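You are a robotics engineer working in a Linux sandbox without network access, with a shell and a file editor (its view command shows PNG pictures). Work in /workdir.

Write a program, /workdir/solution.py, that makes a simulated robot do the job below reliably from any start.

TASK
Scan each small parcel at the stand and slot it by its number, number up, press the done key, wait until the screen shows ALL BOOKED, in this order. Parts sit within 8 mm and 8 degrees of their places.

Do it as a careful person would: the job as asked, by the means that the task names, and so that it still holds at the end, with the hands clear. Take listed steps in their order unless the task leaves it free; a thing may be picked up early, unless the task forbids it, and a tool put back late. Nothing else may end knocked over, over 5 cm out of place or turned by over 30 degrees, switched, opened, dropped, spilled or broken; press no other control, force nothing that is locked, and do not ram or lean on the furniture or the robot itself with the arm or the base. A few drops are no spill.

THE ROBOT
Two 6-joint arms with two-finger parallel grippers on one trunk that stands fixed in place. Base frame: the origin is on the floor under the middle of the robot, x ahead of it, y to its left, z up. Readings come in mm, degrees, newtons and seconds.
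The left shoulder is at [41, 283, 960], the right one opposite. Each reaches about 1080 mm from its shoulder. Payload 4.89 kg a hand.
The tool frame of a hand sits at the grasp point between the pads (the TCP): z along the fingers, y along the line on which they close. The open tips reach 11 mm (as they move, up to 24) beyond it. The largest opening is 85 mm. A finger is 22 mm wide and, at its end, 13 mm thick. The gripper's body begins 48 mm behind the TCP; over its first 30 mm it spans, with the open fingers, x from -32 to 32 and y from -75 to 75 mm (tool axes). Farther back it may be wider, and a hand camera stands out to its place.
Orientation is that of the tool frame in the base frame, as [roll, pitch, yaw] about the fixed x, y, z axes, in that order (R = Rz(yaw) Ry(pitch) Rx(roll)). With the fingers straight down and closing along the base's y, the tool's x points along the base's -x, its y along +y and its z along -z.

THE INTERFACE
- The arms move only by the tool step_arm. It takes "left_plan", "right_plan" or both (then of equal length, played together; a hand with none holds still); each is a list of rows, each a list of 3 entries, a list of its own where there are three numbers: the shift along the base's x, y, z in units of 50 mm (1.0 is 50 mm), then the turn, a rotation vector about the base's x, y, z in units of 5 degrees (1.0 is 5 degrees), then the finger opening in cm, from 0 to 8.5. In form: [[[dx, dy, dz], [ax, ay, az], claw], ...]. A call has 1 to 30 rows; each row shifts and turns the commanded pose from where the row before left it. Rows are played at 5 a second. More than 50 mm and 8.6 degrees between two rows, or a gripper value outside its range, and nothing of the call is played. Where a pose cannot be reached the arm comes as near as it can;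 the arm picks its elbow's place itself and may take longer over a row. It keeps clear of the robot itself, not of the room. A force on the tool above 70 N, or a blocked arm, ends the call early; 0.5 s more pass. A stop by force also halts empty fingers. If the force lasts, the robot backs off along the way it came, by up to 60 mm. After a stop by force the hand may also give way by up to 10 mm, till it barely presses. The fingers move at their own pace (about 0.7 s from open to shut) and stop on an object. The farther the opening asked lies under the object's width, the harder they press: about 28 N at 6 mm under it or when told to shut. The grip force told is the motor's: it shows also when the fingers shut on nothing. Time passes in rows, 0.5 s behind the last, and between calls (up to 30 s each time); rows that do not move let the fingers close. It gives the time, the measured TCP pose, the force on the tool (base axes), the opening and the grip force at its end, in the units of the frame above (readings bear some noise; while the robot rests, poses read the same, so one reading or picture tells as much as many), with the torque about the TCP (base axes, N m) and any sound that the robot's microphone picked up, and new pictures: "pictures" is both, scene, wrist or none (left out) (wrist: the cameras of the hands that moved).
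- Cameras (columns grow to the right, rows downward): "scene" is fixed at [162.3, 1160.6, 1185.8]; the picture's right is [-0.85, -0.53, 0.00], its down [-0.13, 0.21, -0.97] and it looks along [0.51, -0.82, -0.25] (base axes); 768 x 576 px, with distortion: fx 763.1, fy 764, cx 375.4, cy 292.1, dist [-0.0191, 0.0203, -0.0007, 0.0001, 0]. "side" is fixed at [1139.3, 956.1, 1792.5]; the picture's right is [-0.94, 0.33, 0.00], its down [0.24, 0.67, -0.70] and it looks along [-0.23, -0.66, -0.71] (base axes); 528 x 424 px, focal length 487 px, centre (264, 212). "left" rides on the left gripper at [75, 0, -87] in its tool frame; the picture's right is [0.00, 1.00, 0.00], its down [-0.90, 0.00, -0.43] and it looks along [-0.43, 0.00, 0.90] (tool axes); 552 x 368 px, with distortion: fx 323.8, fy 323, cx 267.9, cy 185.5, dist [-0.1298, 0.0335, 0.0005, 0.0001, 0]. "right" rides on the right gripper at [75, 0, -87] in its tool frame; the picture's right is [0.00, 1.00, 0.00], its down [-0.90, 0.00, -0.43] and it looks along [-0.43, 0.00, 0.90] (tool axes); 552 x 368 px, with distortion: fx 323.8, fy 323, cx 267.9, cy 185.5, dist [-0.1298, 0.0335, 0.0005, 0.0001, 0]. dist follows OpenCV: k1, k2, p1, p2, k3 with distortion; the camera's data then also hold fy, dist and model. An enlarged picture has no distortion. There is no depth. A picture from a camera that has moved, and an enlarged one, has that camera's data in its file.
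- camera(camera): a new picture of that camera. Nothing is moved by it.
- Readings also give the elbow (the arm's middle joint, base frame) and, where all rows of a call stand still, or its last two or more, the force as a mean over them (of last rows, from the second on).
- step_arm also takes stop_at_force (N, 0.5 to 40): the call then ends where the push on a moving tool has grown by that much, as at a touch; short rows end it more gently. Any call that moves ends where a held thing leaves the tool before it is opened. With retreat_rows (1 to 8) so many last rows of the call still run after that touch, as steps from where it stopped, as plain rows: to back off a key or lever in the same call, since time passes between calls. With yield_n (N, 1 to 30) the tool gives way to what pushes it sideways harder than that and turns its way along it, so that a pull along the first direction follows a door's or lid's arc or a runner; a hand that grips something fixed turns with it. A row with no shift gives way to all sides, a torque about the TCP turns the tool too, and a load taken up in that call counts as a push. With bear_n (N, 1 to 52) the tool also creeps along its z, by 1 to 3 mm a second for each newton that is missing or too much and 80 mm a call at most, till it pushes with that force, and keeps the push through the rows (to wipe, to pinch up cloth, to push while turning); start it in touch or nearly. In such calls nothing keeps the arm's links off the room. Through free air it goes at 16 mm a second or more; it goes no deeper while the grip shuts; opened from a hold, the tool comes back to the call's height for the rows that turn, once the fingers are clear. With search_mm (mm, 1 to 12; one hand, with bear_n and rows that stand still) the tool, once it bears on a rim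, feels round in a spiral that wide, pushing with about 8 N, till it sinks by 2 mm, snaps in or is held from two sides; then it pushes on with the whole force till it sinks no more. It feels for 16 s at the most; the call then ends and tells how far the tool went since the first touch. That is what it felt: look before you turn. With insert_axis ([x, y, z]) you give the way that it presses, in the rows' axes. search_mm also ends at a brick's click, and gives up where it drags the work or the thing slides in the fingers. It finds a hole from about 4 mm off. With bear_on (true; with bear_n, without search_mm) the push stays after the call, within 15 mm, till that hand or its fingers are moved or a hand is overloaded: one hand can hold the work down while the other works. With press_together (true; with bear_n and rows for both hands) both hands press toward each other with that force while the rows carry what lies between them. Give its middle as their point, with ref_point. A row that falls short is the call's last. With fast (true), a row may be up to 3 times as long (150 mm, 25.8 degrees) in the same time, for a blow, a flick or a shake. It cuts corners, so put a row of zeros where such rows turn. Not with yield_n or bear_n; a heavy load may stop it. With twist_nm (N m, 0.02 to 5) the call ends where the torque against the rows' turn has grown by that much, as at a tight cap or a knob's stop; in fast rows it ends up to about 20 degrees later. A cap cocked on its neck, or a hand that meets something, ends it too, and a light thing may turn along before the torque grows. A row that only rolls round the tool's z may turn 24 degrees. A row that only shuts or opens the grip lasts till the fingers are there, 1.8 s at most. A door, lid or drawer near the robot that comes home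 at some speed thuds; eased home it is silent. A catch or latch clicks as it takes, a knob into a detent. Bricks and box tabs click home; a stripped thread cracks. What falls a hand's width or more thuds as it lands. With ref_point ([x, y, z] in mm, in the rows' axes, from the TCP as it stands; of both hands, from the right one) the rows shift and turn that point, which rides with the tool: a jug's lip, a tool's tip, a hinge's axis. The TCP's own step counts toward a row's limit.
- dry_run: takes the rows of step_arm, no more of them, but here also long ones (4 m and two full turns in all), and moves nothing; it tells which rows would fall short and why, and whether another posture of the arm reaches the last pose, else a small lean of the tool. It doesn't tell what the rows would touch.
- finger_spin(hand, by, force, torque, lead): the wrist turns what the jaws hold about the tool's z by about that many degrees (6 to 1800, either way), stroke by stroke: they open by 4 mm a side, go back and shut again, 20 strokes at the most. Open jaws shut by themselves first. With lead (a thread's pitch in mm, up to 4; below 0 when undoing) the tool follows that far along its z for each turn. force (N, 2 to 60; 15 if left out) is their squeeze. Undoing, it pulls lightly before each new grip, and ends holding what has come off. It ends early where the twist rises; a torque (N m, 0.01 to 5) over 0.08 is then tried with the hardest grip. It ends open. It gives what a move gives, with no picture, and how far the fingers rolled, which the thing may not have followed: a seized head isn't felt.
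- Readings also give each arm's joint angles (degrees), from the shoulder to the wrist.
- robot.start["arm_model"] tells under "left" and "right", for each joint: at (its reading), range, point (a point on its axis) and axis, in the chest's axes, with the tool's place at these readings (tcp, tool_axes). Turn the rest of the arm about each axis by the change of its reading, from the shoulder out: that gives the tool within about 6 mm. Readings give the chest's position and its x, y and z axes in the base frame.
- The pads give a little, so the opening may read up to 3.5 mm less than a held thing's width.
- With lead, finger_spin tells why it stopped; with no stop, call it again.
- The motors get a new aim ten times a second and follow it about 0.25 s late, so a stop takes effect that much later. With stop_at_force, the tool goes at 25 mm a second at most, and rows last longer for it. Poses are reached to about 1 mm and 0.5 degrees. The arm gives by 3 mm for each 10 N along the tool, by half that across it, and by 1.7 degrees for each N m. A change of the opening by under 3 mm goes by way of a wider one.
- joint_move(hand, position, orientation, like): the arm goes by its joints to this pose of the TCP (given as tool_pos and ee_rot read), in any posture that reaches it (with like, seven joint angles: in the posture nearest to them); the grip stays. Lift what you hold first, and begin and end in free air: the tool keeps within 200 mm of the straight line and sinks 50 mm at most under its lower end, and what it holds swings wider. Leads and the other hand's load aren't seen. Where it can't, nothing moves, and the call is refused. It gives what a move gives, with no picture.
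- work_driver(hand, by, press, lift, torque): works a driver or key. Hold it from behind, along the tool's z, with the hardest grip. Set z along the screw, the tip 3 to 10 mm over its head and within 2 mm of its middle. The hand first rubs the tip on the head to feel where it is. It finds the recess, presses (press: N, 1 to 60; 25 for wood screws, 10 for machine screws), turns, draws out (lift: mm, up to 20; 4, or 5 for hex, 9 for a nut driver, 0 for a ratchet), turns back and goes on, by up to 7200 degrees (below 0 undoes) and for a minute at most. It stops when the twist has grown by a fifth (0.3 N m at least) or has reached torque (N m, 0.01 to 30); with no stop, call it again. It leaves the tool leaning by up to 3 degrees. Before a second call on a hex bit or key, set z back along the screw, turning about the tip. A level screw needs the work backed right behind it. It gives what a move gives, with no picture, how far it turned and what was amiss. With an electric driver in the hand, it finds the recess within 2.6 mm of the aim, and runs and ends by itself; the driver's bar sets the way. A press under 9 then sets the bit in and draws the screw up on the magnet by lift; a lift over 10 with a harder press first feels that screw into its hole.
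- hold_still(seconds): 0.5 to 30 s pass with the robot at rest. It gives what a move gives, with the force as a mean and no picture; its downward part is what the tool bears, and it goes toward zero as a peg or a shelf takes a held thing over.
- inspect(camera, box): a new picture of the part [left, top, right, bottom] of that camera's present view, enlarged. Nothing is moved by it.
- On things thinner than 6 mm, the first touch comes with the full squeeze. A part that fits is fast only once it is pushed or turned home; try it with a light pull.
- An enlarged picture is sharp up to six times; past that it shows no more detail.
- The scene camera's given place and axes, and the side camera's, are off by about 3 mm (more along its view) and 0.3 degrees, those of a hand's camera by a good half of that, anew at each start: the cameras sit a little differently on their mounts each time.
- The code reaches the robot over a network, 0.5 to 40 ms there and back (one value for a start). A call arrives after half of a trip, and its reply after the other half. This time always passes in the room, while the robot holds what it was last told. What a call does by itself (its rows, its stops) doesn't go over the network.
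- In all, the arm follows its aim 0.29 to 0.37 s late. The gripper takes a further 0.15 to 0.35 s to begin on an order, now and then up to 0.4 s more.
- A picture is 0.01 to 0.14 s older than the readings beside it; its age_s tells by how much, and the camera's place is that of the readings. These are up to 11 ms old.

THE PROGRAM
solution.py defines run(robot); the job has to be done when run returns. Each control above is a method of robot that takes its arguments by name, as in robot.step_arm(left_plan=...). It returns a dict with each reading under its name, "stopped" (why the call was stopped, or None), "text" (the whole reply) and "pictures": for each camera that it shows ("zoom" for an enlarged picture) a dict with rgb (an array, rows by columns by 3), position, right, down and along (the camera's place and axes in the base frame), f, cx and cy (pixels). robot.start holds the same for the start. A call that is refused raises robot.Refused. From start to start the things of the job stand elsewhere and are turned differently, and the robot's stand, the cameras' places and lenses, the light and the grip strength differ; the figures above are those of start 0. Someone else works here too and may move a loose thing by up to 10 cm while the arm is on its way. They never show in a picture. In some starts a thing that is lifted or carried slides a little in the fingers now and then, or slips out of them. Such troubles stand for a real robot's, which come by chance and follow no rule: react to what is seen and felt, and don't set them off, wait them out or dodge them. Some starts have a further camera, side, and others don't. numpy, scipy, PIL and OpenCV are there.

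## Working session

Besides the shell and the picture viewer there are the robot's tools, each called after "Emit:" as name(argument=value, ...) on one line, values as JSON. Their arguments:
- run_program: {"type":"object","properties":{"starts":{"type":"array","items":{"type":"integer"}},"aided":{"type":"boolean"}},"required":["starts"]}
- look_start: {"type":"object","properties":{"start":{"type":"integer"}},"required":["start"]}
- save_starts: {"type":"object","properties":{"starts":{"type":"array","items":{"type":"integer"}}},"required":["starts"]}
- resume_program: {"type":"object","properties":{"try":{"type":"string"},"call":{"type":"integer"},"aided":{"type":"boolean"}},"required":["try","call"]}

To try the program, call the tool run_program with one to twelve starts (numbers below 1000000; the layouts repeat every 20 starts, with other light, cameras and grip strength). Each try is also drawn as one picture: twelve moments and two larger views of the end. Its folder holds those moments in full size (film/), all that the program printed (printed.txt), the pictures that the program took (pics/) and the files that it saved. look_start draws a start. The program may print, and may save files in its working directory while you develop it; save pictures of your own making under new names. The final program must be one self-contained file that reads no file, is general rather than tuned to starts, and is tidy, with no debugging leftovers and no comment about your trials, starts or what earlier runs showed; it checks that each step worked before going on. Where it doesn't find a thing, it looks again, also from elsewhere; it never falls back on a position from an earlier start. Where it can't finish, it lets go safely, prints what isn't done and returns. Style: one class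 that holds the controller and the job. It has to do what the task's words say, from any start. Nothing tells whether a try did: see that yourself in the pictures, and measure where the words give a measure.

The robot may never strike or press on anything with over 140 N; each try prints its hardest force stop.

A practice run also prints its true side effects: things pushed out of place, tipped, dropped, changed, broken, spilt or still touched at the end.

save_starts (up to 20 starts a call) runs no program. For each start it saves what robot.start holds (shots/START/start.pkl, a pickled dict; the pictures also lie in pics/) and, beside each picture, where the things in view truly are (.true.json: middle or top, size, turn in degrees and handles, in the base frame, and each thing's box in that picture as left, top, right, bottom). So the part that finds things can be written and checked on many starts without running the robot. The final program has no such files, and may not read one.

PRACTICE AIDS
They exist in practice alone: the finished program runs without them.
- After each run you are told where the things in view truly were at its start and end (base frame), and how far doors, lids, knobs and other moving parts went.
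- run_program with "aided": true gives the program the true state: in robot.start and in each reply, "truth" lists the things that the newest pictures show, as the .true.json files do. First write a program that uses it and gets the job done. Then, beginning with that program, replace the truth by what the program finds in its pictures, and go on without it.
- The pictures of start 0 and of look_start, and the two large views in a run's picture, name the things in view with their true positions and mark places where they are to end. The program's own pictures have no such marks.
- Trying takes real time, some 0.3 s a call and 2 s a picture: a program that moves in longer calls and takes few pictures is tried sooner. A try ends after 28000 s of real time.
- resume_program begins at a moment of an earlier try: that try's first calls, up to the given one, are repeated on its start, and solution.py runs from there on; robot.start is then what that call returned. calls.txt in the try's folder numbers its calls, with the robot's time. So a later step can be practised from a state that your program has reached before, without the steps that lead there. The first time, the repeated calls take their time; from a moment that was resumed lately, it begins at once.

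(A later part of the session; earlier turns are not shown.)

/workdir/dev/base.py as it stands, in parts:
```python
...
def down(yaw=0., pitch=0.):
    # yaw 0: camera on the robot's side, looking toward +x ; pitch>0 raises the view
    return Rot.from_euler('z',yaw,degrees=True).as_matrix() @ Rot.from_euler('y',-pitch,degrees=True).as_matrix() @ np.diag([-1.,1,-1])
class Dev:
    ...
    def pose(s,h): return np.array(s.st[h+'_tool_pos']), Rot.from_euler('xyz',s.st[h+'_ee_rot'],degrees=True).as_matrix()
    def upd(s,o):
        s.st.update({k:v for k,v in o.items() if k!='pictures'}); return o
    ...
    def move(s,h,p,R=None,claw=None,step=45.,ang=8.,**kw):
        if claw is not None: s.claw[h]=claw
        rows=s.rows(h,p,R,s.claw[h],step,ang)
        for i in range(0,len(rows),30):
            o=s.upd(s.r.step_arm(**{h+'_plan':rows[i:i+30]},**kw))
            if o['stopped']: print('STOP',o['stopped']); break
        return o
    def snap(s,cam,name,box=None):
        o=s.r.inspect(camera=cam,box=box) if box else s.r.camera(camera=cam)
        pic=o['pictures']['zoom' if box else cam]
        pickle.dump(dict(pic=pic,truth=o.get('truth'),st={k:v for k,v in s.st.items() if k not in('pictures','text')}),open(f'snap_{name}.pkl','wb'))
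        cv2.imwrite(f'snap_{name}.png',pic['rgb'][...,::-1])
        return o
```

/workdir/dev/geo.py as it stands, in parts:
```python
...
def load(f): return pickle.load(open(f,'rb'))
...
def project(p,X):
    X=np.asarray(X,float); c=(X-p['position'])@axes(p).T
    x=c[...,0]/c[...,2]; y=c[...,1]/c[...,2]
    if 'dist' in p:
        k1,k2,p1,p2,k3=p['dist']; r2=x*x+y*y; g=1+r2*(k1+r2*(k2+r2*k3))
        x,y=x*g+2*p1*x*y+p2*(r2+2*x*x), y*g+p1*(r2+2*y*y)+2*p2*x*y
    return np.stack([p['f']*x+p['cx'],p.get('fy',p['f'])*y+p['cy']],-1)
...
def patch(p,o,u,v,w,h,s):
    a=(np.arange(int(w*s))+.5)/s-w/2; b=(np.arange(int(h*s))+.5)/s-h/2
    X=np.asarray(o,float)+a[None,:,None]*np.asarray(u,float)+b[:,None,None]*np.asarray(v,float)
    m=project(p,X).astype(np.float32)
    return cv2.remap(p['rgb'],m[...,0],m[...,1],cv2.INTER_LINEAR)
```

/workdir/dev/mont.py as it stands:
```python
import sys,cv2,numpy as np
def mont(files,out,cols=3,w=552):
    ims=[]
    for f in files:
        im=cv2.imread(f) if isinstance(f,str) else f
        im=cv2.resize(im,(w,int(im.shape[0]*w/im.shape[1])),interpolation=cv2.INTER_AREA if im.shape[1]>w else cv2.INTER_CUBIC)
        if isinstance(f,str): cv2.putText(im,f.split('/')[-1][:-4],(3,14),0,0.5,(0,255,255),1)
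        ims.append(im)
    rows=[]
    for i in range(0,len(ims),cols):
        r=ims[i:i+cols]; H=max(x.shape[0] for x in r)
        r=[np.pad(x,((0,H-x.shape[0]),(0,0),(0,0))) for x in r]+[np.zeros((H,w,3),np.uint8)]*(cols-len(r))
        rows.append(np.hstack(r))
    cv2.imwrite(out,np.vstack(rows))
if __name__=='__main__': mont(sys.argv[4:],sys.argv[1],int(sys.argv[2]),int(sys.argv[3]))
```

View /tmp/a.png

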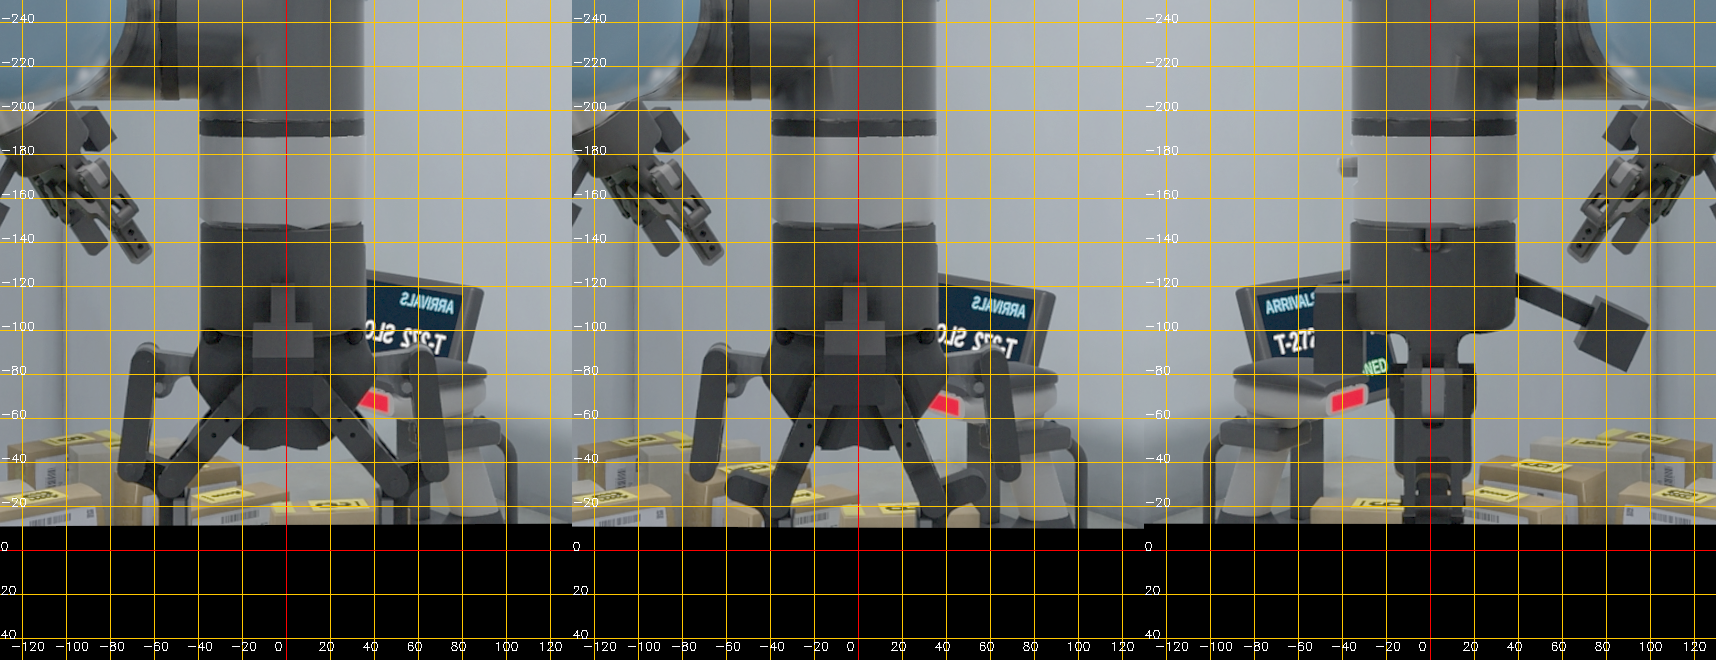

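```bash
cd /workdir; cat > dev/base2.py <<'EOF'
class Dev2(Dev):
    def __init__(s,robot):
        super().__init__(robot); s.cmd={h:Dev.pose(s,h) for h in('left','right')}
    def rows(s,h,p,R,claw,step=45.,ang=8.):
        p0,R0=s.cmd[h]
        if R is None: R=R0
        d=np.array(p,float)-p0; rv=np.degrees(Rot.from_matrix(R@R0.T).as_rotvec())
        n=int(max(1,np.ceil(np.linalg.norm(d)/step),np.ceil(np.linalg.norm(rv)/ang)))
        s.cmd[h]=(np.array(p,float),R)
        return [[list(d/n/50),list(rv/n/5),claw]]*n
    def err(s,h):
        p,R=s.pose(h); return np.round(p-s.cmd[h][0],1),np.round(np.degrees(Rot.from_matrix(R@s.cmd[h][1].T).as_rotvec()),1)
def still(d,h,n=2,claw=None):
    if claw is not None: d.claw[h]=claw
    return d.upd(d.r.step_arm(**{h+'_plan':[[[0,0,0],[0,0,0],d.claw[h]]]*n}))
def extra(o): return [l for l in o['text'].split('\n') if not l.startswith(('left_','right_','chest','time','left j','right j'))]
EOF
cat dev/base.py dev/base2.py > solution.py; cat >> solution.py <<'EOF'
def run(robot):
    d=Dev2(robot); h='left'
    for p in ([700,300,1000],[700,300,900],[700,300,900],[701,300,900],[702,300,900],[701,300,900],[701,301,900],[701,301,890],[701,301,880],[701,301,850],[800,301,850],[700,301,850],[700,400,950],[700,300,950],[700,300,1000]):
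        d.move(h,p,down(0)); e=d.err(h); still(d,h); print(p,*e,*d.err(h))
    d.move('right',[800,-250,1050],down(15,35))
    d.move(h,[681,-53,920],down(-27),claw=6)
    d.move(h,[681,-53,816],down(-27)); print(*d.err(h))
    still(d,h,1,0); d.move(h,[681,-53,940])
    d.move(h,[600,60,935],down(0)); d.move(h,[600,60,935],down(90))
    for x in range(600,850,25):
        o=d.move(h,[x,60,935]); print(x,extra(o),*d.err(h))
        o=d.snap('right',f's{x}',[150,150,400,330]); print(extra(o))
EOF
```

```text
(no output)
```

Emit:
run_program(starts=[0])

```text
start 0: the program ran to its end; ended at 55 s after 57 calls; force stops 0; side effects: arrival is still touched; picture: runs/005_start0/film.png
truly, at the start (base frame, mm): small parcel middle [827.0, -8.0, 776.0], turned 71.0 degrees; small parcel middle [681.0, -53.0, 783.0], turned -27.0 degrees; small parcel middle [733.0, -199.0, 780.0], turned 174.0 degrees; small parcel middle [694.0, -275.0, 777.0], turned -179.0 degrees; small parcel middle [700.0, -387.0, 784.0], turned -1.0 degrees; small parcel middle [945.0, -20.0, 781.0], turned 24.0 degrees; small parcel middle [887.0, -126.0, 778.0], turned 174.0 degrees; small parcel middle [878.0, -195.0, 785.0], turned 180.0 degrees; small parcel middle [893.0, -334.0, 782.0], turned 9.0 degrees; small parcel middle [859.0, -415.0, 779.0], turned 173.0 degrees; done key middle [723.0, 60.0, 764.0], slid to -0.0 (shut 0.0, open 3.0); arrivals screen middle [1125.0, -170.0, 870.0], turned -90.0 degrees
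truly, at the end (base frame, mm): small parcel middle [827.0, -8.0, 776.0], turned 71.0 degrees; small parcel middle [826.0, 60.0, 907.0], turned 89.0 degrees; small parcel middle [733.0, -199.0, 780.0], turned 174.0 degrees; small parcel middle [694.0, -275.0, 777.0], turned -179.0 degrees; small parcel middle [700.0, -387.0, 784.0], turned -1.0 degrees; small parcel middle [945.0, -20.0, 781.0], turned 24.0 degrees; small parcel middle [887.0, -126.0, 778.0], turned 174.0 degrees; small parcel middle [878.0, -195.0, 785.0], turned 180.0 degrees; small parcel middle [893.0, -334.0, 782.0], turned 9.0 degrees; small parcel middle [859.0, -415.0, 779.0], turned 173.0 degrees; done key middle [723.0, 60.0, 764.0], slid to -0.0 (shut 0.0, open 3.0); arrivals screen middle [1125.0, -170.0, 870.0], turned -90.0 degrees; arrivals notice middle [1117.0, 325.0, 834.0], turned -93.0 degrees
truly, parts that move: done key slides from 0 (shut) to 3 (open) mm: -0 at the start, -0 to -0 on the way, -0 at the end
[700, 300, 1000] [-0.7  1.5  1. ] [-0.2  0.1  0. ] [-0.6  1.2  1.1] [ 0. -0. -0.]
[700, 300, 900] [-0.4 -1.4  1.6] [ 0. -0. -0.] [-0.6 -1.4  1.9] [ 0. -0. -0.]
[700, 300, 900] [-0.6 -1.4  1.9] [ 0. -0. -0.] [-0.6 -1.4  1.9] [ 0. -0. -0.]
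[701, 300, 900] [-0.8 -1.   0.8] [ 0. -0. -0.] [-0.8 -0.9  0.7] [ 0. -0. -0.]
[702, 300, 900] [-0.9 -0.2  0.8] [ 0. -0. -0.] [-0.9 -0.2  0.8] [ 0. -0. -0.]
[701, 300, 900] [-0.5 -1.   0.7] [ 0. -0. -0.] [-0.6 -1.   0.7] [ 0. -0. -0.]
[701, 301, 900] [-0.5 -0.4  0.7] [ 0. -0. -0.] [-0.4 -0.4  0.7] [ 0. -0. -0.]
[701, 301, 890] [-1.   0.6 -0.6] [ 0. -0. -0.] [-1.3  0.4 -0.5] [ 0. -0. -0.]
[701, 301, 880] [-1.1  0.3 -0.9] [ 0. -0. -0.] [-1.1  0.3 -0.7] [ 0. -0. -0.]
[701, 301, 850] [-0.8  0.   0.7] [ 0. -0. -0.] [-0.7  0.2  0.9] [ 0. -0. -0.]
[800, 301, 850] [ 1.4  2.4 -0.5] [-0.   0.2 -0. ] [ 1.1  2.5 -0.4] [-0.  0. -0.]
[700, 301, 850] [3.2 0.8 2.3] [-0.  -0.2 -0. ] [3.2 0.7 2.3] [-0. -0.  0.]
[700, 400, 950] [ 1.2 -0.8 -0.2] [-0.1 -0.   0. ] [ 1.1 -0.7  0. ] [-0. -0.  0.]
[700, 300, 950] [-3.  -0.4 -0.1] [0.1 0.  0. ] [-3.  -0.4 -0.1] [-0. -0.  0.]
[700, 300, 1000] [-3.6  0.4  0.1] [-0. -0.  0.] [-3.5  0.3  0. ] [-0. -0.  0.]
[-0.7  1.2 -2.9] [ 0.1 -0.3  0.2]
600 [] [0.7 0.1 0.4] [-0.2  0.  -0.1]
['1.98 times; it has an f, cx and cy of its own']
625 [] [1.6 0.6 0. ] [-0.2  0.  -0.1]
['1.98 times; it has an f, cx and cy of its own']
650 [] [ 1.4  0.9 -0.8] [-0.2  0.  -0.1]
['1.98 times; it has an f, cx and cy of its own']
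675 [] [2.3 0.6 0.7] [-0.2  0.  -0.1]
['1.98 times; it has an f, cx and cy of its own']
700 [] [ 1.   0.3 -0.5] [-0.2  0.  -0.1]
['1.98 times; it has an f, cx and cy of its own']
725 [] [ 0.4 -0.9  0.7] [-0.2  0.  -0.1]
['1.98 times; it has an f, cx and cy of its own']
750 [] [ 0.2 -0.7  0.3] [-0.2  0.  -0.1]
['1.98 times; it has an f, cx and cy of its own']
775 [] [ 0.3  0.1 -0.1] [-0.2  0.  -0.1]
['1.98 times; it has an f, cx and cy of its own']
800 [] [ 1.8 -0.1 -1.3] [-0.2  0.  -0.1]
['1.98 times; it has an f, cx and cy of its own']
825 [] [ 0.8 -1.1  2.2] [-0.2  0.  -0.1]
['1.98 times; it has an f, cx and cy of its own']
```

```bash
cd /workdir/runs/005_start0; cat printed.txt | cut -c1-220 | head -20; python3 /workdir/dev/mont.py /tmp/a.png 5 250 $(find . -name 'snap_*.png' | sort)
```

```text
[700, 300, 1000] [-0.7  1.5  1. ] [-0.2  0.1  0. ] [-0.6  1.2  1.1] [ 0. -0. -0.]
[700, 300, 900] [-0.4 -1.4  1.6] [ 0. -0. -0.] [-0.6 -1.4  1.9] [ 0. -0. -0.]
[700, 300, 900] [-0.6 -1.4  1.9] [ 0. -0. -0.] [-0.6 -1.4  1.9] [ 0. -0. -0.]
[701, 300, 900] [-0.8 -1.   0.8] [ 0. -0. -0.] [-0.8 -0.9  0.7] [ 0. -0. -0.]
[702, 300, 900] [-0.9 -0.2  0.8] [ 0. -0. -0.] [-0.9 -0.2  0.8] [ 0. -0. -0.]
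[701, 300, 900] [-0.5 -1.   0.7] [ 0. -0. -0.] [-0.6 -1.   0.7] [ 0. -0. -0.]
[701, 301, 900] [-0.5 -0.4  0.7] [ 0. -0. -0.] [-0.4 -0.4  0.7] [ 0. -0. -0.]
[701, 301, 890] [-1.   0.6 -0.6] [ 0. -0. -0.] [-1.3  0.4 -0.5] [ 0. -0. -0.]
[701, 301, 880] [-1.1  0.3 -0.9] [ 0. -0. -0.] [-1.1  0.3 -0.7] [ 0. -0. -0.]
[701, 301, 850] [-0.8  0.   0.7] [ 0. -0. -0.] [-0.7  0.2  0.9] [ 0. -0. -0.]
[800, 301, 850] [ 1.4  2.4 -0.5] [-0.   0.2 -0. ] [ 1.1  2.5 -0.4] [-0.  0. -0.]
[700, 301, 850] [3.2 0.8 2.3] [-0.  -0.2 -0. ] [3.2 0.7 2.3] [-0. -0.  0.]
[700, 400, 950] [ 1.2 -0.8 -0.2] [-0.1 -0.   0. ] [ 1.1 -0.7  0. ] [-0. -0.  0.]
[700, 300, 950] [-3.  -0.4 -0.1] [0.1 0.  0. ] [-3.  -0.4 -0.1] [-0. -0.  0.]
[700, 300, 1000] [-3.6  0.4  0.1] [-0. -0.  0.] [-3.5  0.3  0. ] [-0. -0.  0.]
[-0.7  1.2 -2.9] [ 0.1 -0.3  0.2]
600 [] [0.7 0.1 0.4] [-0.2  0.  -0.1]
['1.98 times; it has an f, cx and cy of its own']
625 [] [1.6 0.6 0. ] [-0.2  0.  -0.1]
['1.98 times; it has an f, cx and cy of its own']
```

View /tmp/a.png

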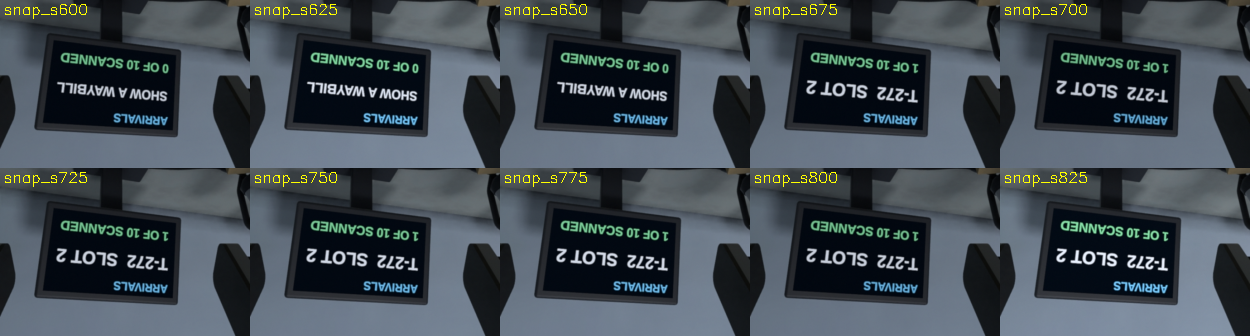

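```bash
cd /workdir; cat dev/base.py dev/base2.py dev/geo.py > solution.py; cat >> solution.py <<'EOF'
def run(robot):
    d=Dev2(robot)
    views=[('left',[650,300,1080],0,0),('left',[720,60,1080],0,0),('left',[720,-20,1080],0,15),('left',[620,420,1080],0,0),('right',[640,-300,1080],0,0),('right',[820,-330,1080],0,0),('right',[780,-120,1080],0,0)]
    k=0
    for h,p,y,t in views:
        if h=='right' and k==4: d.move('left',[550,400,1080],down(0))
        if h=='left' and k==0: d.move('right',[550,-450,1080],down(0))
        d.move(h,p,down(y,t)); still(d,h); o=d.snap(h,f'sv{k}'); k+=1
        if k in(5,6,7) and robot.start['truth'][0]['centre'][0]==827:
            pic=o['pictures'][h]
            for i,t in enumerate(o['truth']):
                if t['name']!='small parcel': continue
                u,v=project(pic,t['centre'][:2]+[t['foot_top_z'][1]])
                if 100<u<450 and 45<v<220: d.snap(h,f'lab{i}_{k}',[int(u-66),int(v-44),int(u+66),int(v+44)])
EOF
```

```text
(no output)
```

Emit:
run_program(starts=[0,4,9,16], aided=true)

```text
start 0: the program ran to its end; ended at 27 s after 34 calls; force stops 0; side effects: none; picture: runs/006_start0/film.png
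truly, at the start (base frame, mm): small parcel middle [827.0, -8.0, 776.0], turned 71.0 degrees; small parcel middle [681.0, -53.0, 783.0], turned -27.0 degrees; small parcel middle [733.0, -199.0, 780.0], turned 174.0 degrees; small parcel middle [694.0, -275.0, 777.0], turned -179.0 degrees; small parcel middle [700.0, -387.0, 784.0], turned -1.0 degrees; small parcel middle [945.0, -20.0, 781.0], turned 24.0 degrees; small parcel middle [887.0, -126.0, 778.0], turned 174.0 degrees; small parcel middle [878.0, -195.0, 785.0], turned 180.0 degrees; small parcel middle [893.0, -334.0, 782.0], turned 9.0 degrees; small parcel middle [859.0, -415.0, 779.0], turned 173.0 degrees; done key middle [723.0, 60.0, 764.0], slid to -0.0 (shut 0.0, open 3.0); arrivals screen middle [1125.0, -170.0, 870.0], turned -90.0 degrees
truly, at the end (base frame, mm): small parcel middle [827.0, -8.0, 776.0], turned 71.0 degrees; small parcel middle [681.0, -53.0, 783.0], turned -27.0 degrees; small parcel middle [733.0, -199.0, 780.0], turned 174.0 degrees; small parcel middle [694.0, -275.0, 777.0], turned -179.0 degrees; small parcel middle [700.0, -387.0, 784.0], turned -1.0 degrees; small parcel middle [945.0, -20.0, 781.0], turned 24.0 degrees; small parcel middle [887.0, -126.0, 778.0], turned 174.0 degrees; small parcel middle [878.0, -195.0, 785.0], turned 180.0 degrees; small parcel middle [893.0, -334.0, 782.0], turned 9.0 degrees; small parcel middle [859.0, -415.0, 779.0], turned 173.0 degrees; done key middle [723.0, 60.0, 764.0], slid to -0.0 (shut 0.0, open 3.0); arrivals screen middle [1125.0, -170.0, 870.0], turned -90.0 degrees; track roller middle [735.0, 616.0, 766.0], turned -90.0 degrees
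truly, parts that move: done key slides from 0 (shut) to 3 (open) mm: -0 at the start, -0 to -0 on the way, -0 at the end

start 4: the program ran to its end; ended at 26 s after 23 calls; force stops 0; side effects: none; picture: runs/006_start4/film.png
truly, at the start (base frame, mm): small parcel middle [645.0, -90.0, 776.0], turned -68.0 degrees; small parcel middle [701.0, -231.0, 783.0], turned -12.0 degrees; small parcel middle [698.0, -328.0, 780.0], turned 178.0 degrees; small parcel middle [716.0, -399.0, 777.0], turned -176.0 degrees; small parcel middle [662.0, -503.0, 784.0], turned 179.0 degrees; small parcel middle [815.0, -48.0, 781.0], turned -121.0 degrees; small parcel middle [823.0, -210.0, 778.0], turned -71.0 degrees; small parcel middle [855.0, -316.0, 785.0], turned 180.0 degrees; small parcel middle [960.0, -401.0, 782.0], turned 179.0 degrees; small parcel middle [899.0, -507.0, 779.0], turned 164.0 degrees; done key middle [723.0, -40.0, 764.0], slid to -0.0 (shut 0.0, open 3.0); arrivals screen middle [1125.0, -270.0, 870.0], turned -90.0 degrees
truly, at the end (base frame, mm): small parcel middle [645.0, -90.0, 776.0], turned -68.0 degrees; small parcel middle [701.0, -231.0, 783.0], turned -12.0 degrees; small parcel middle [698.0, -328.0, 780.0], turned 178.0 degrees; small parcel middle [716.0, -399.0, 777.0], turned -176.0 degrees; small parcel middle [662.0, -503.0, 784.0], turned 179.0 degrees; small parcel middle [815.0, -48.0, 781.0], turned -121.0 degrees; small parcel middle [823.0, -210.0, 778.0], turned -71.0 degrees; small parcel middle [855.0, -316.0, 785.0], turned 180.0 degrees; small parcel middle [960.0, -401.0, 782.0], turned 179.0 degrees; small parcel middle [899.0, -507.0, 779.0], turned 164.0 degrees; done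 key middle [723.0, -40.0, 764.0], slid to -0.0 (shut 0.0, open 3.0); arrivals screen middle [1125.0, -270.0, 870.0], turned -90.0 degrees; track roller middle [735.0, 516.0, 766.0], turned -90.0 degrees; track roller middle [735.0, 572.0, 766.0], turned -90.0 degrees; roller holder middle [735.0, 600.0, 755.0], turned -90.0 degrees; track roller middle [735.0, 628.0, 766.0], turned -90.0 degrees
truly, parts that move: done key slides from 0 (shut) to 3 (open) mm: -0 at the start, -0 to -0 on the way, -0 at the end

start 9: the program ran to its end; ended at 25 s after 23 calls; force stops 0; side effects: none; picture: runs/006_start9/film.png
truly, at the start (base frame, mm): small parcel middle [826.0, 134.0, 776.0], turned 78.0 degrees; small parcel middle [686.0, 50.0, 783.0], turned 171.0 degrees; small parcel middle [709.0, -115.0, 780.0], turned -172.0 degrees; small parcel middle [703.0, -238.0, 777.0], turned 175.0 degrees; small parcel middle [725.0, -306.0, 784.0], turned 178.0 degrees; small parcel middle [961.0, 58.0, 781.0], turned 144.0 degrees; small parcel middle [860.0, -31.0, 778.0], turned 180.0 degrees; small parcel middle [856.0, -101.0, 785.0], turned -177.0 degrees; small parcel middle [1016.0, -167.0, 782.0], turned -38.0 degrees; small parcel middle [883.0, -298.0, 779.0], turned 20.0 degrees; done key middle [723.0, 160.0, 764.0], slid to -0.0 (shut 0.0, open 3.0); arrivals screen middle [1125.0, -70.0, 870.0], turned -90.0 degrees
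truly, at the end (base frame, mm): small parcel middle [826.0, 134.0, 776.0], turned 78.0 degrees; small parcel middle [686.0, 50.0, 783.0], turned 171.0 degrees; small parcel middle [709.0, -115.0, 780.0], turned -172.0 degrees; small parcel middle [703.0, -238.0, 777.0], turned 175.0 degrees; small parcel middle [725.0, -306.0, 784.0], turned 178.0 degrees; small parcel middle [961.0, 58.0, 781.0], turned 144.0 degrees; small parcel middle [860.0, -31.0, 778.0], turned 180.0 degrees; small parcel middle [856.0, -101.0, 785.0], turned -177.0 degrees; small parcel middle [1016.0, -167.0, 782.0], turned -38.0 degrees; small parcel middle [883.0, -298.0, 779.0], turned 20.0 degrees; done key middle [723.0, 160.0, 764.0], slid to -0.0 (shut 0.0, open 3.0); arrivals screen middle [1125.0, -70.0, 870.0], turned -90.0 degrees
truly, parts that move: done key slides from 0 (shut) to 3 (open) mm: -0 at the start, -0 to -0 on the way, -0 at the end

start 16: the program ran to its end; ended at 24 s after 23 calls; force stops 0; side effects: none; picture: runs/006_start16/film.png
truly, at the start (base frame, mm): small parcel middle [806.0, -105.0, 776.0], turned -3.0 degrees; small parcel middle [768.0, -180.0, 783.0], turned 178.0 degrees; small parcel middle [757.0, -259.0, 780.0], turned 172.0 degrees; small parcel middle [765.0, -341.0, 777.0], turned -176.0 degrees; small parcel middle [687.0, -451.0, 784.0], turned -79.0 degrees; small parcel middle [963.0, -71.0, 781.0], turned -11.0 degrees; small parcel middle [926.0, -197.0, 778.0], turned 179.0 degrees; small parcel middle [894.0, -265.0, 785.0], turned 177.0 degrees; small parcel middle [966.0, -343.0, 782.0], turned 174.0 degrees; small parcel middle [943.0, -451.0, 779.0], turned 159.0 degrees; done key middle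 [773.0, 10.0, 764.0], slid to -0.0 (shut 0.0, open 3.0); arrivals screen middle [1175.0, -220.0, 870.0], turned -90.0 degrees
truly, at the end (base frame, mm): small parcel middle [806.0, -105.0, 776.0], turned -3.0 degrees; small parcel middle [768.0, -180.0, 783.0], turned 178.0 degrees; small parcel middle [757.0, -259.0, 780.0], turned 172.0 degrees; small parcel middle [765.0, -341.0, 777.0], turned -176.0 degrees; small parcel middle [687.0, -451.0, 784.0], turned -79.0 degrees; small parcel middle [963.0, -71.0, 781.0], turned -11.0 degrees; small parcel middle [926.0, -197.0, 778.0], turned 179.0 degrees; small parcel middle [894.0, -265.0, 785.0], turned 177.0 degrees; small parcel middle [966.0, -343.0, 782.0], turned 174.0 degrees; small parcel middle [943.0, -451.0, 779.0], turned 159.0 degrees; done key middle [773.0, 10.0, 764.0], slid to -0.0 (shut 0.0, open 3.0); arrivals screen middle [1175.0, -220.0, 870.0], turned -90.0 degrees; track roller middle [785.0, 566.0, 766.0], turned -90.0 degrees
truly, parts that move: done key slides from 0 (shut) to 3 (open) mm: -0 at the start, -0 to -0 on the way, -0 at the end
```

```bash
cd /workdir/runs; ls; ls 006*/snap_lab*pkl; cat > /tmp/t.py <<'EOF'
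import sys,glob; sys.path.insert(0,'/workdir/dev')
from geo import *
out={}
for f in sorted(glob.glob('/workdir/runs/006*/snap_lab*.pkl')):
    d=load(f); i=int(f.split('lab')[1][0]); t=d['truth'][i]; a=np.radians(t['yaw'])
    ex=np.array([np.cos(a),np.sin(a),0]); ey=np.array([-np.sin(a),np.cos(a),0])
    im=patch(d['pic'],t['centre'][:2]+[t['foot_top_z'][1]],ey,ex,56,130,3)
    hsv=cv2.cvtColor(im,cv2.COLOR_RGB2HSV); m=cv2.inRange(hsv,(22,130,90),(35,255,255))
    c=min((c for c in cv2.findContours(m,0,1)[0] if cv2.contourArea(c)>5000),key=lambda c:abs(c[:,0,1].mean()-195)); r=cv2.minAreaRect(c)
    print(f[-10:],t['size'],np.round(np.array(r[0])/3-[28,65],1),np.round((np.array(r[1])+1)/3,1),round(r[2],1))
    out[i]=im
cv2.imwrite('/tmp/a.png',np.hstack(list(out.values()))[...,::-1])
EOF
python3 /tmp/t.py
```

```text
002_start13
003_start0
004_start0
005_start0
006_start0
006_start16
006_start4
006_start9
006_start0/snap_lab0_7.pkl
006_start0/snap_lab2_5.pkl
006_start0/snap_lab2_7.pkl
006_start0/snap_lab3_5.pkl
006_start0/snap_lab4_5.pkl
006_start0/snap_lab6_6.pkl
006_start0/snap_lab6_7.pkl
006_start0/snap_lab7_6.pkl
006_start0/snap_lab7_7.pkl
006_start0/snap_lab8_6.pkl
006_start0/snap_lab9_6.pkl
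lab0_7.pkl [114.0, 42.0, 72.0] [-1.2 -4.2] [50.7 34.7] 90.0
lab2_5.pkl [121.0, 45.0, 80.0] [4.  1.3] [34.3 50.3] 0.0
lab2_7.pkl [121.0, 45.0, 80.0] [3.5 0.7] [50.3 34.7] 90.0
lab3_5.pkl [125.0, 46.0, 74.0] [3.3 1.2] [49.3 33.7] 90.0
lab4_5.pkl [116.0, 42.0, 88.0] [-3.9 -1.3] [51.  35.1] 89.5
lab6_6.pkl [124.0, 45.0, 76.0] [3.7 0.5] [50.7 35. ] 90.0
lab6_7.pkl [124.0, 45.0, 76.0] [3.2 0.5] [35.  50.9] 0.5
lab7_6.pkl [115.0, 46.0, 90.0] [3.6 1.3] [35.  50.9] 0.6
lab7_7.pkl [115.0, 46.0, 90.0] [3.6 1.2] [35.2 51. ] 0.4
lab8_6.pkl [119.0, 42.0, 84.0] [-3.2 -2.2] [33.3 49.3] 0.0
lab9_6.pkl [122.0, 44.0, 78.0] [2.8 0.2] [34.7 50.7] -0.0
```

View /tmp/a.png

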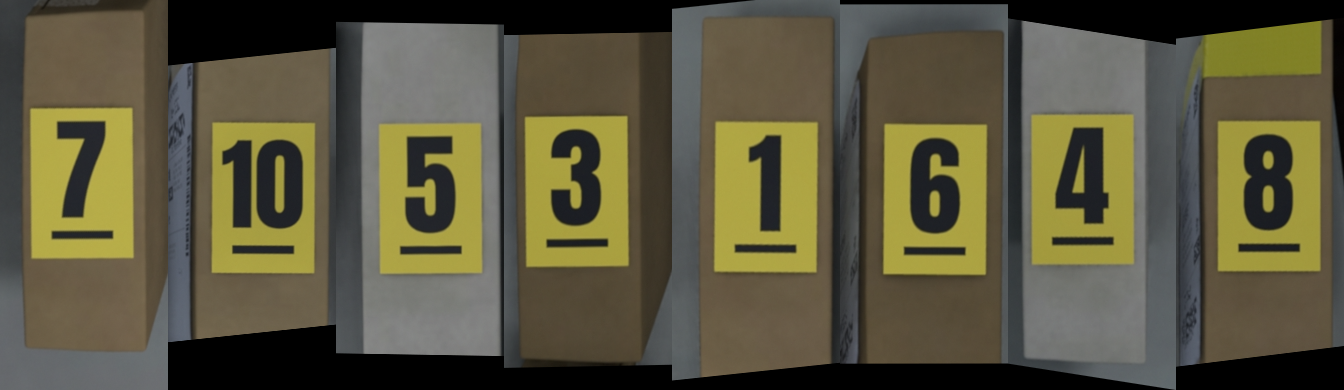

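```bash
cd /workdir; cat > dev/mktemplates.py <<'EOF'
import sys,glob; sys.path.insert(0,'/workdir/dev')
from geo import *
NUM={114:7,118:2,121:10,125:5,116:3,120:9,124:1,115:6,119:4,122:8}
def crop(pic,c,ex,W,H,S=4):
    c=np.array(c,float); 
    for it in range(3):
        ey=np.cross([0,0,1],ex)
        im=patch(pic,c,ey,ex,W+16,H+16,S).astype(np.float32); y=cv2.GaussianBlur(2*im[...,1]-im[...,0]-im[...,2],(0,0),1)
        m=(y>0.55*np.percentile(y,85)).astype(np.uint8)
        cs=max(cv2.findContours(m,0,1)[0],key=cv2.contourArea); (u,v),(a,b),ang=cv2.minAreaRect(cs)
        ang=(ang+45)%90-45; c=c+ey*((u+.5)/S-(W+16)/2)+ex*((v+.5)/S-(H+16)/2)
        t=np.radians(ang); ex=np.cos(t)*ex-np.sin(t)*ey
    ey=np.cross([0,0,1],ex); sc=(max(a,b)+1)/S/max(W,H)
    print(np.round([a/S,b/S,ang],1))
    g=patch(pic,c,ey,ex,W,H,S)[...,1].astype(np.float32)
    paper=cv2.GaussianBlur(cv2.dilate(g,np.ones((41,41))),(0,0),10)*0.97; ink=np.percentile(g,3)
    return np.clip((paper-g)/(paper-ink),0,1)
L={}
for f in sorted(glob.glob('/workdir/runs/006*/snap_lab*.pkl')):
    d=load(f); t=d['truth'][int(f.split('lab')[1][0])]; a=np.radians(t['yaw'])
    L[NUM[t['size'][0]]]=crop(d['pic'],t['centre'][:2]+[t['foot_top_z'][1]],np.array([np.cos(a),np.sin(a),0]),34,50)
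for f,i in (('/workdir/runs/004_start0/snap_a_pre.pkl',1),('/workdir/runs/003_start0/snap_scan2.pkl',5)):
    d=load(f); t=d['truth'][i]; a=np.radians(t['yaw'])
    L[NUM[t['size'][0]]]=crop(d['pic'],t['centre'][:2]+[t['foot_top_z'][1]],np.array([np.cos(a),np.sin(a),0]),34,50)
T={}
for n in range(1,11):
    pic=load('/workdir/runs/003_start0/snap_trayz.pkl')['pic'] if n>5 else load('/workdir/runs/004_start0/snap_i_done.pkl')['pic']
    T[n]=crop(pic,[794.5 if n>5 else 638.5,467.5-70*((n-1)%5),772],np.array([-1.,0,0]),34,20)
for D in (L,T):
    for n in D:
        k=D[n]; k[:4]=0;k[-4:]=0;k[:,:6]=0;k[:,-6:]=0
pickle.dump((L,T),open('/workdir/dev/templates0.pkl','wb'))
cv2.imwrite('/tmp/a.png',255-255*np.vstack([np.hstack([L[n] for n in range(1,11)]),np.hstack([T[n] for n in range(1,11)])]))
EOF
python3 dev/mktemplates.py | tr '\n' ' '
```

```text
[49.8 33.8  0. ] [49.8 34.2  0. ] [50.  34.2  0. ] [33.7 49.7  0. ] [50.  34.2  0. ] [49.8 34.   0. ] [50.  34.1 -0.4] [34.  49.7  0. ] [49.8 34.2  0. ] [49.8 33.8  0. ] [49.8 34.   0. ] [49.8 34.   0. ] [50.2 34.8  0. ] [20.2 34.2  0. ] [20.2 34.2  0. ] [20.2 34.2  0. ] [20.2 34.2  0. ] [24.8 16.8  0. ] [34.2 20.2  0. ] [20.2 34.2  0. ] [20.2 34.2  0. ] [20.2 34.2  0. ] [20.5 34.8  0. ] [ WARN:0@0.638] global loadsave.cpp:1063 imwrite_ Unsupported depth image for selected encoder is fallbacked to CV_8U.
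```

View /tmp/a.png

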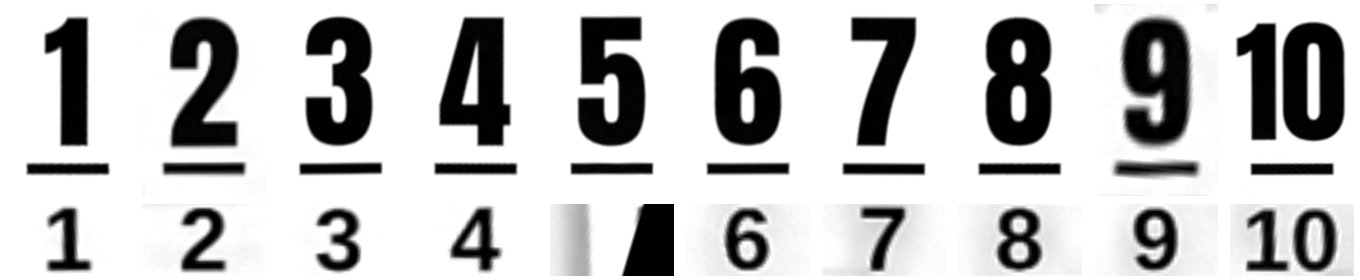

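```bash
cd /workdir; cat dev/base.py dev/base2.py dev/geo.py > solution.py; cat >> solution.py <<'EOF'
def run(robot):
    d=Dev2(robot); h='left'
    d.move('right',[550,-450,1080],down(0))
    def zoom(name,X,half):
        pic=d.snap(h,name+'_full')['pictures'][h]; u,v=project(pic,X)
        d.snap(h,name,[int(u-half*1.5),int(v-half),int(u+half*1.5),int(v+half)])
    for n in range(1,11):
        X=np.array([794.5 if n>5 else 638.5,467.5-70*((n-1)%5),772])
        d.move(h,X+[0,0,135],down(0,-10)); still(d,h); zoom(f'tag{n}',X,32)
    d.move(h,[700,100,1000],down(0))
    d.move(h,[681,-53,960],down(-27,-10)); still(d,h); zoom('lab2',[681,-53,826],50)
    d.move(h,[830,-20,1020],down(0,0)); still(d,h); zoom('lab9',[945,-20,822],36)
    for k,yaw in enumerate((0,-45,-90,45,90,120)):
        a=np.radians(yaw); d.move(h,[720-30*np.cos(a),300-30*np.sin(a),1000],down(yaw)); still(d,h); d.snap(h,f'cal{k}')
EOF
```

```text
(no output)
```

Emit:
run_program(starts=[0], aided=true)

```text
start 0: the program ran to its end; ended at 57 s after 68 calls; force stops 0; side effects: none; picture: runs/007_start0/film.png
truly, at the start (base frame, mm): small parcel middle [827.0, -8.0, 776.0], turned 71.0 degrees; small parcel middle [681.0, -53.0, 783.0], turned -27.0 degrees; small parcel middle [733.0, -199.0, 780.0], turned 174.0 degrees; small parcel middle [694.0, -275.0, 777.0], turned -179.0 degrees; small parcel middle [700.0, -387.0, 784.0], turned -1.0 degrees; small parcel middle [945.0, -20.0, 781.0], turned 24.0 degrees; small parcel middle [887.0, -126.0, 778.0], turned 174.0 degrees; small parcel middle [878.0, -195.0, 785.0], turned 180.0 degrees; small parcel middle [893.0, -334.0, 782.0], turned 9.0 degrees; small parcel middle [859.0, -415.0, 779.0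], turned 173.0 degrees; done key middle [723.0, 60.0, 764.0], slid to -0.0 (shut 0.0, open 3.0); arrivals screen middle [1125.0, -170.0, 870.0], turned -90.0 degrees
truly, at the end (base frame, mm): small parcel middle [827.0, -8.0, 776.0], turned 71.0 degrees; small parcel middle [681.0, -53.0, 783.0], turned -27.0 degrees; small parcel middle [733.0, -199.0, 780.0], turned 174.0 degrees; small parcel middle [694.0, -275.0, 777.0], turned -179.0 degrees; small parcel middle [700.0, -387.0, 784.0], turned -1.0 degrees; small parcel middle [945.0, -20.0, 781.0], turned 24.0 degrees; small parcel middle [887.0, -126.0, 778.0], turned 174.0 degrees; small parcel middle [878.0, -195.0, 785.0], turned 180.0 degrees; small parcel middle [893.0, -334.0, 782.0], turned 9.0 degrees; small parcel middle [859.0, -415.0, 779.0], turned 173.0 degrees; done key middle [723.0, 60.0, 764.0], slid to -0.0 (shut 0.0, open 3.0); arrivals screen middle [1125.0, -170.0, 870.0], turned -90.0 degrees; track roller middle [735.0, 616.0, 766.0], turned -90.0 degrees; arrivals notice middle [1117.0, 325.0, 834.0], turned -93.0 degrees
truly, parts that move: done key slides from 0 (shut) to 3 (open) mm: -0 at the start, -0 to -0 on the way, -0 at the end
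```

```bash
cd /workdir; python3 - <<'EOF'
s=open('dev/mktemplates.py').read()
s=s.replace("'/workdir/runs/004_start0/snap_a_pre.pkl'","'/workdir/runs/007_start0/snap_lab2.pkl'").replace("'/workdir/runs/003_start0/snap_scan2.pkl'","'/workdir/runs/007_start0/snap_lab9.pkl'")
import re
s=re.sub(r"    pic=load\('/workdir/runs/003.*","    pic=load(f'/workdir/runs/007_start0/snap_tag{n}.pkl')['pic']",s)
s=s.replace("k[:4]=0;k[-4:]=0","k[:3]=0;k[-3:]=0")
open('dev/mktemplates.py','w').write(s)
EOF
python3 dev/mktemplates.py 2>/dev/null| tr '\n' ' '
```

```text
[49.8 33.8  0. ] [49.8 34.2  0. ] [50.  34.2  0. ] [33.7 49.7  0. ] [50.  34.2  0. ] [49.8 34.   0. ] [50.  34.1 -0.4] [34.  49.7  0. ] [49.8 34.2  0. ] [49.8 33.8  0. ] [49.8 34.   0. ] [49.8 33.8  0. ] [33.7 49.7  0. ] [20.  33.8  0. ] [19.8 33.8  0. ] [19.8 33.8  0. ] [19.8 33.8  0. ] [19.8 33.8  0. ] [20.  33.8  0. ] [20. 34.  0.] [19.8 34.   0. ] [20.  33.8  0. ] [20. 34.  0.] 
```

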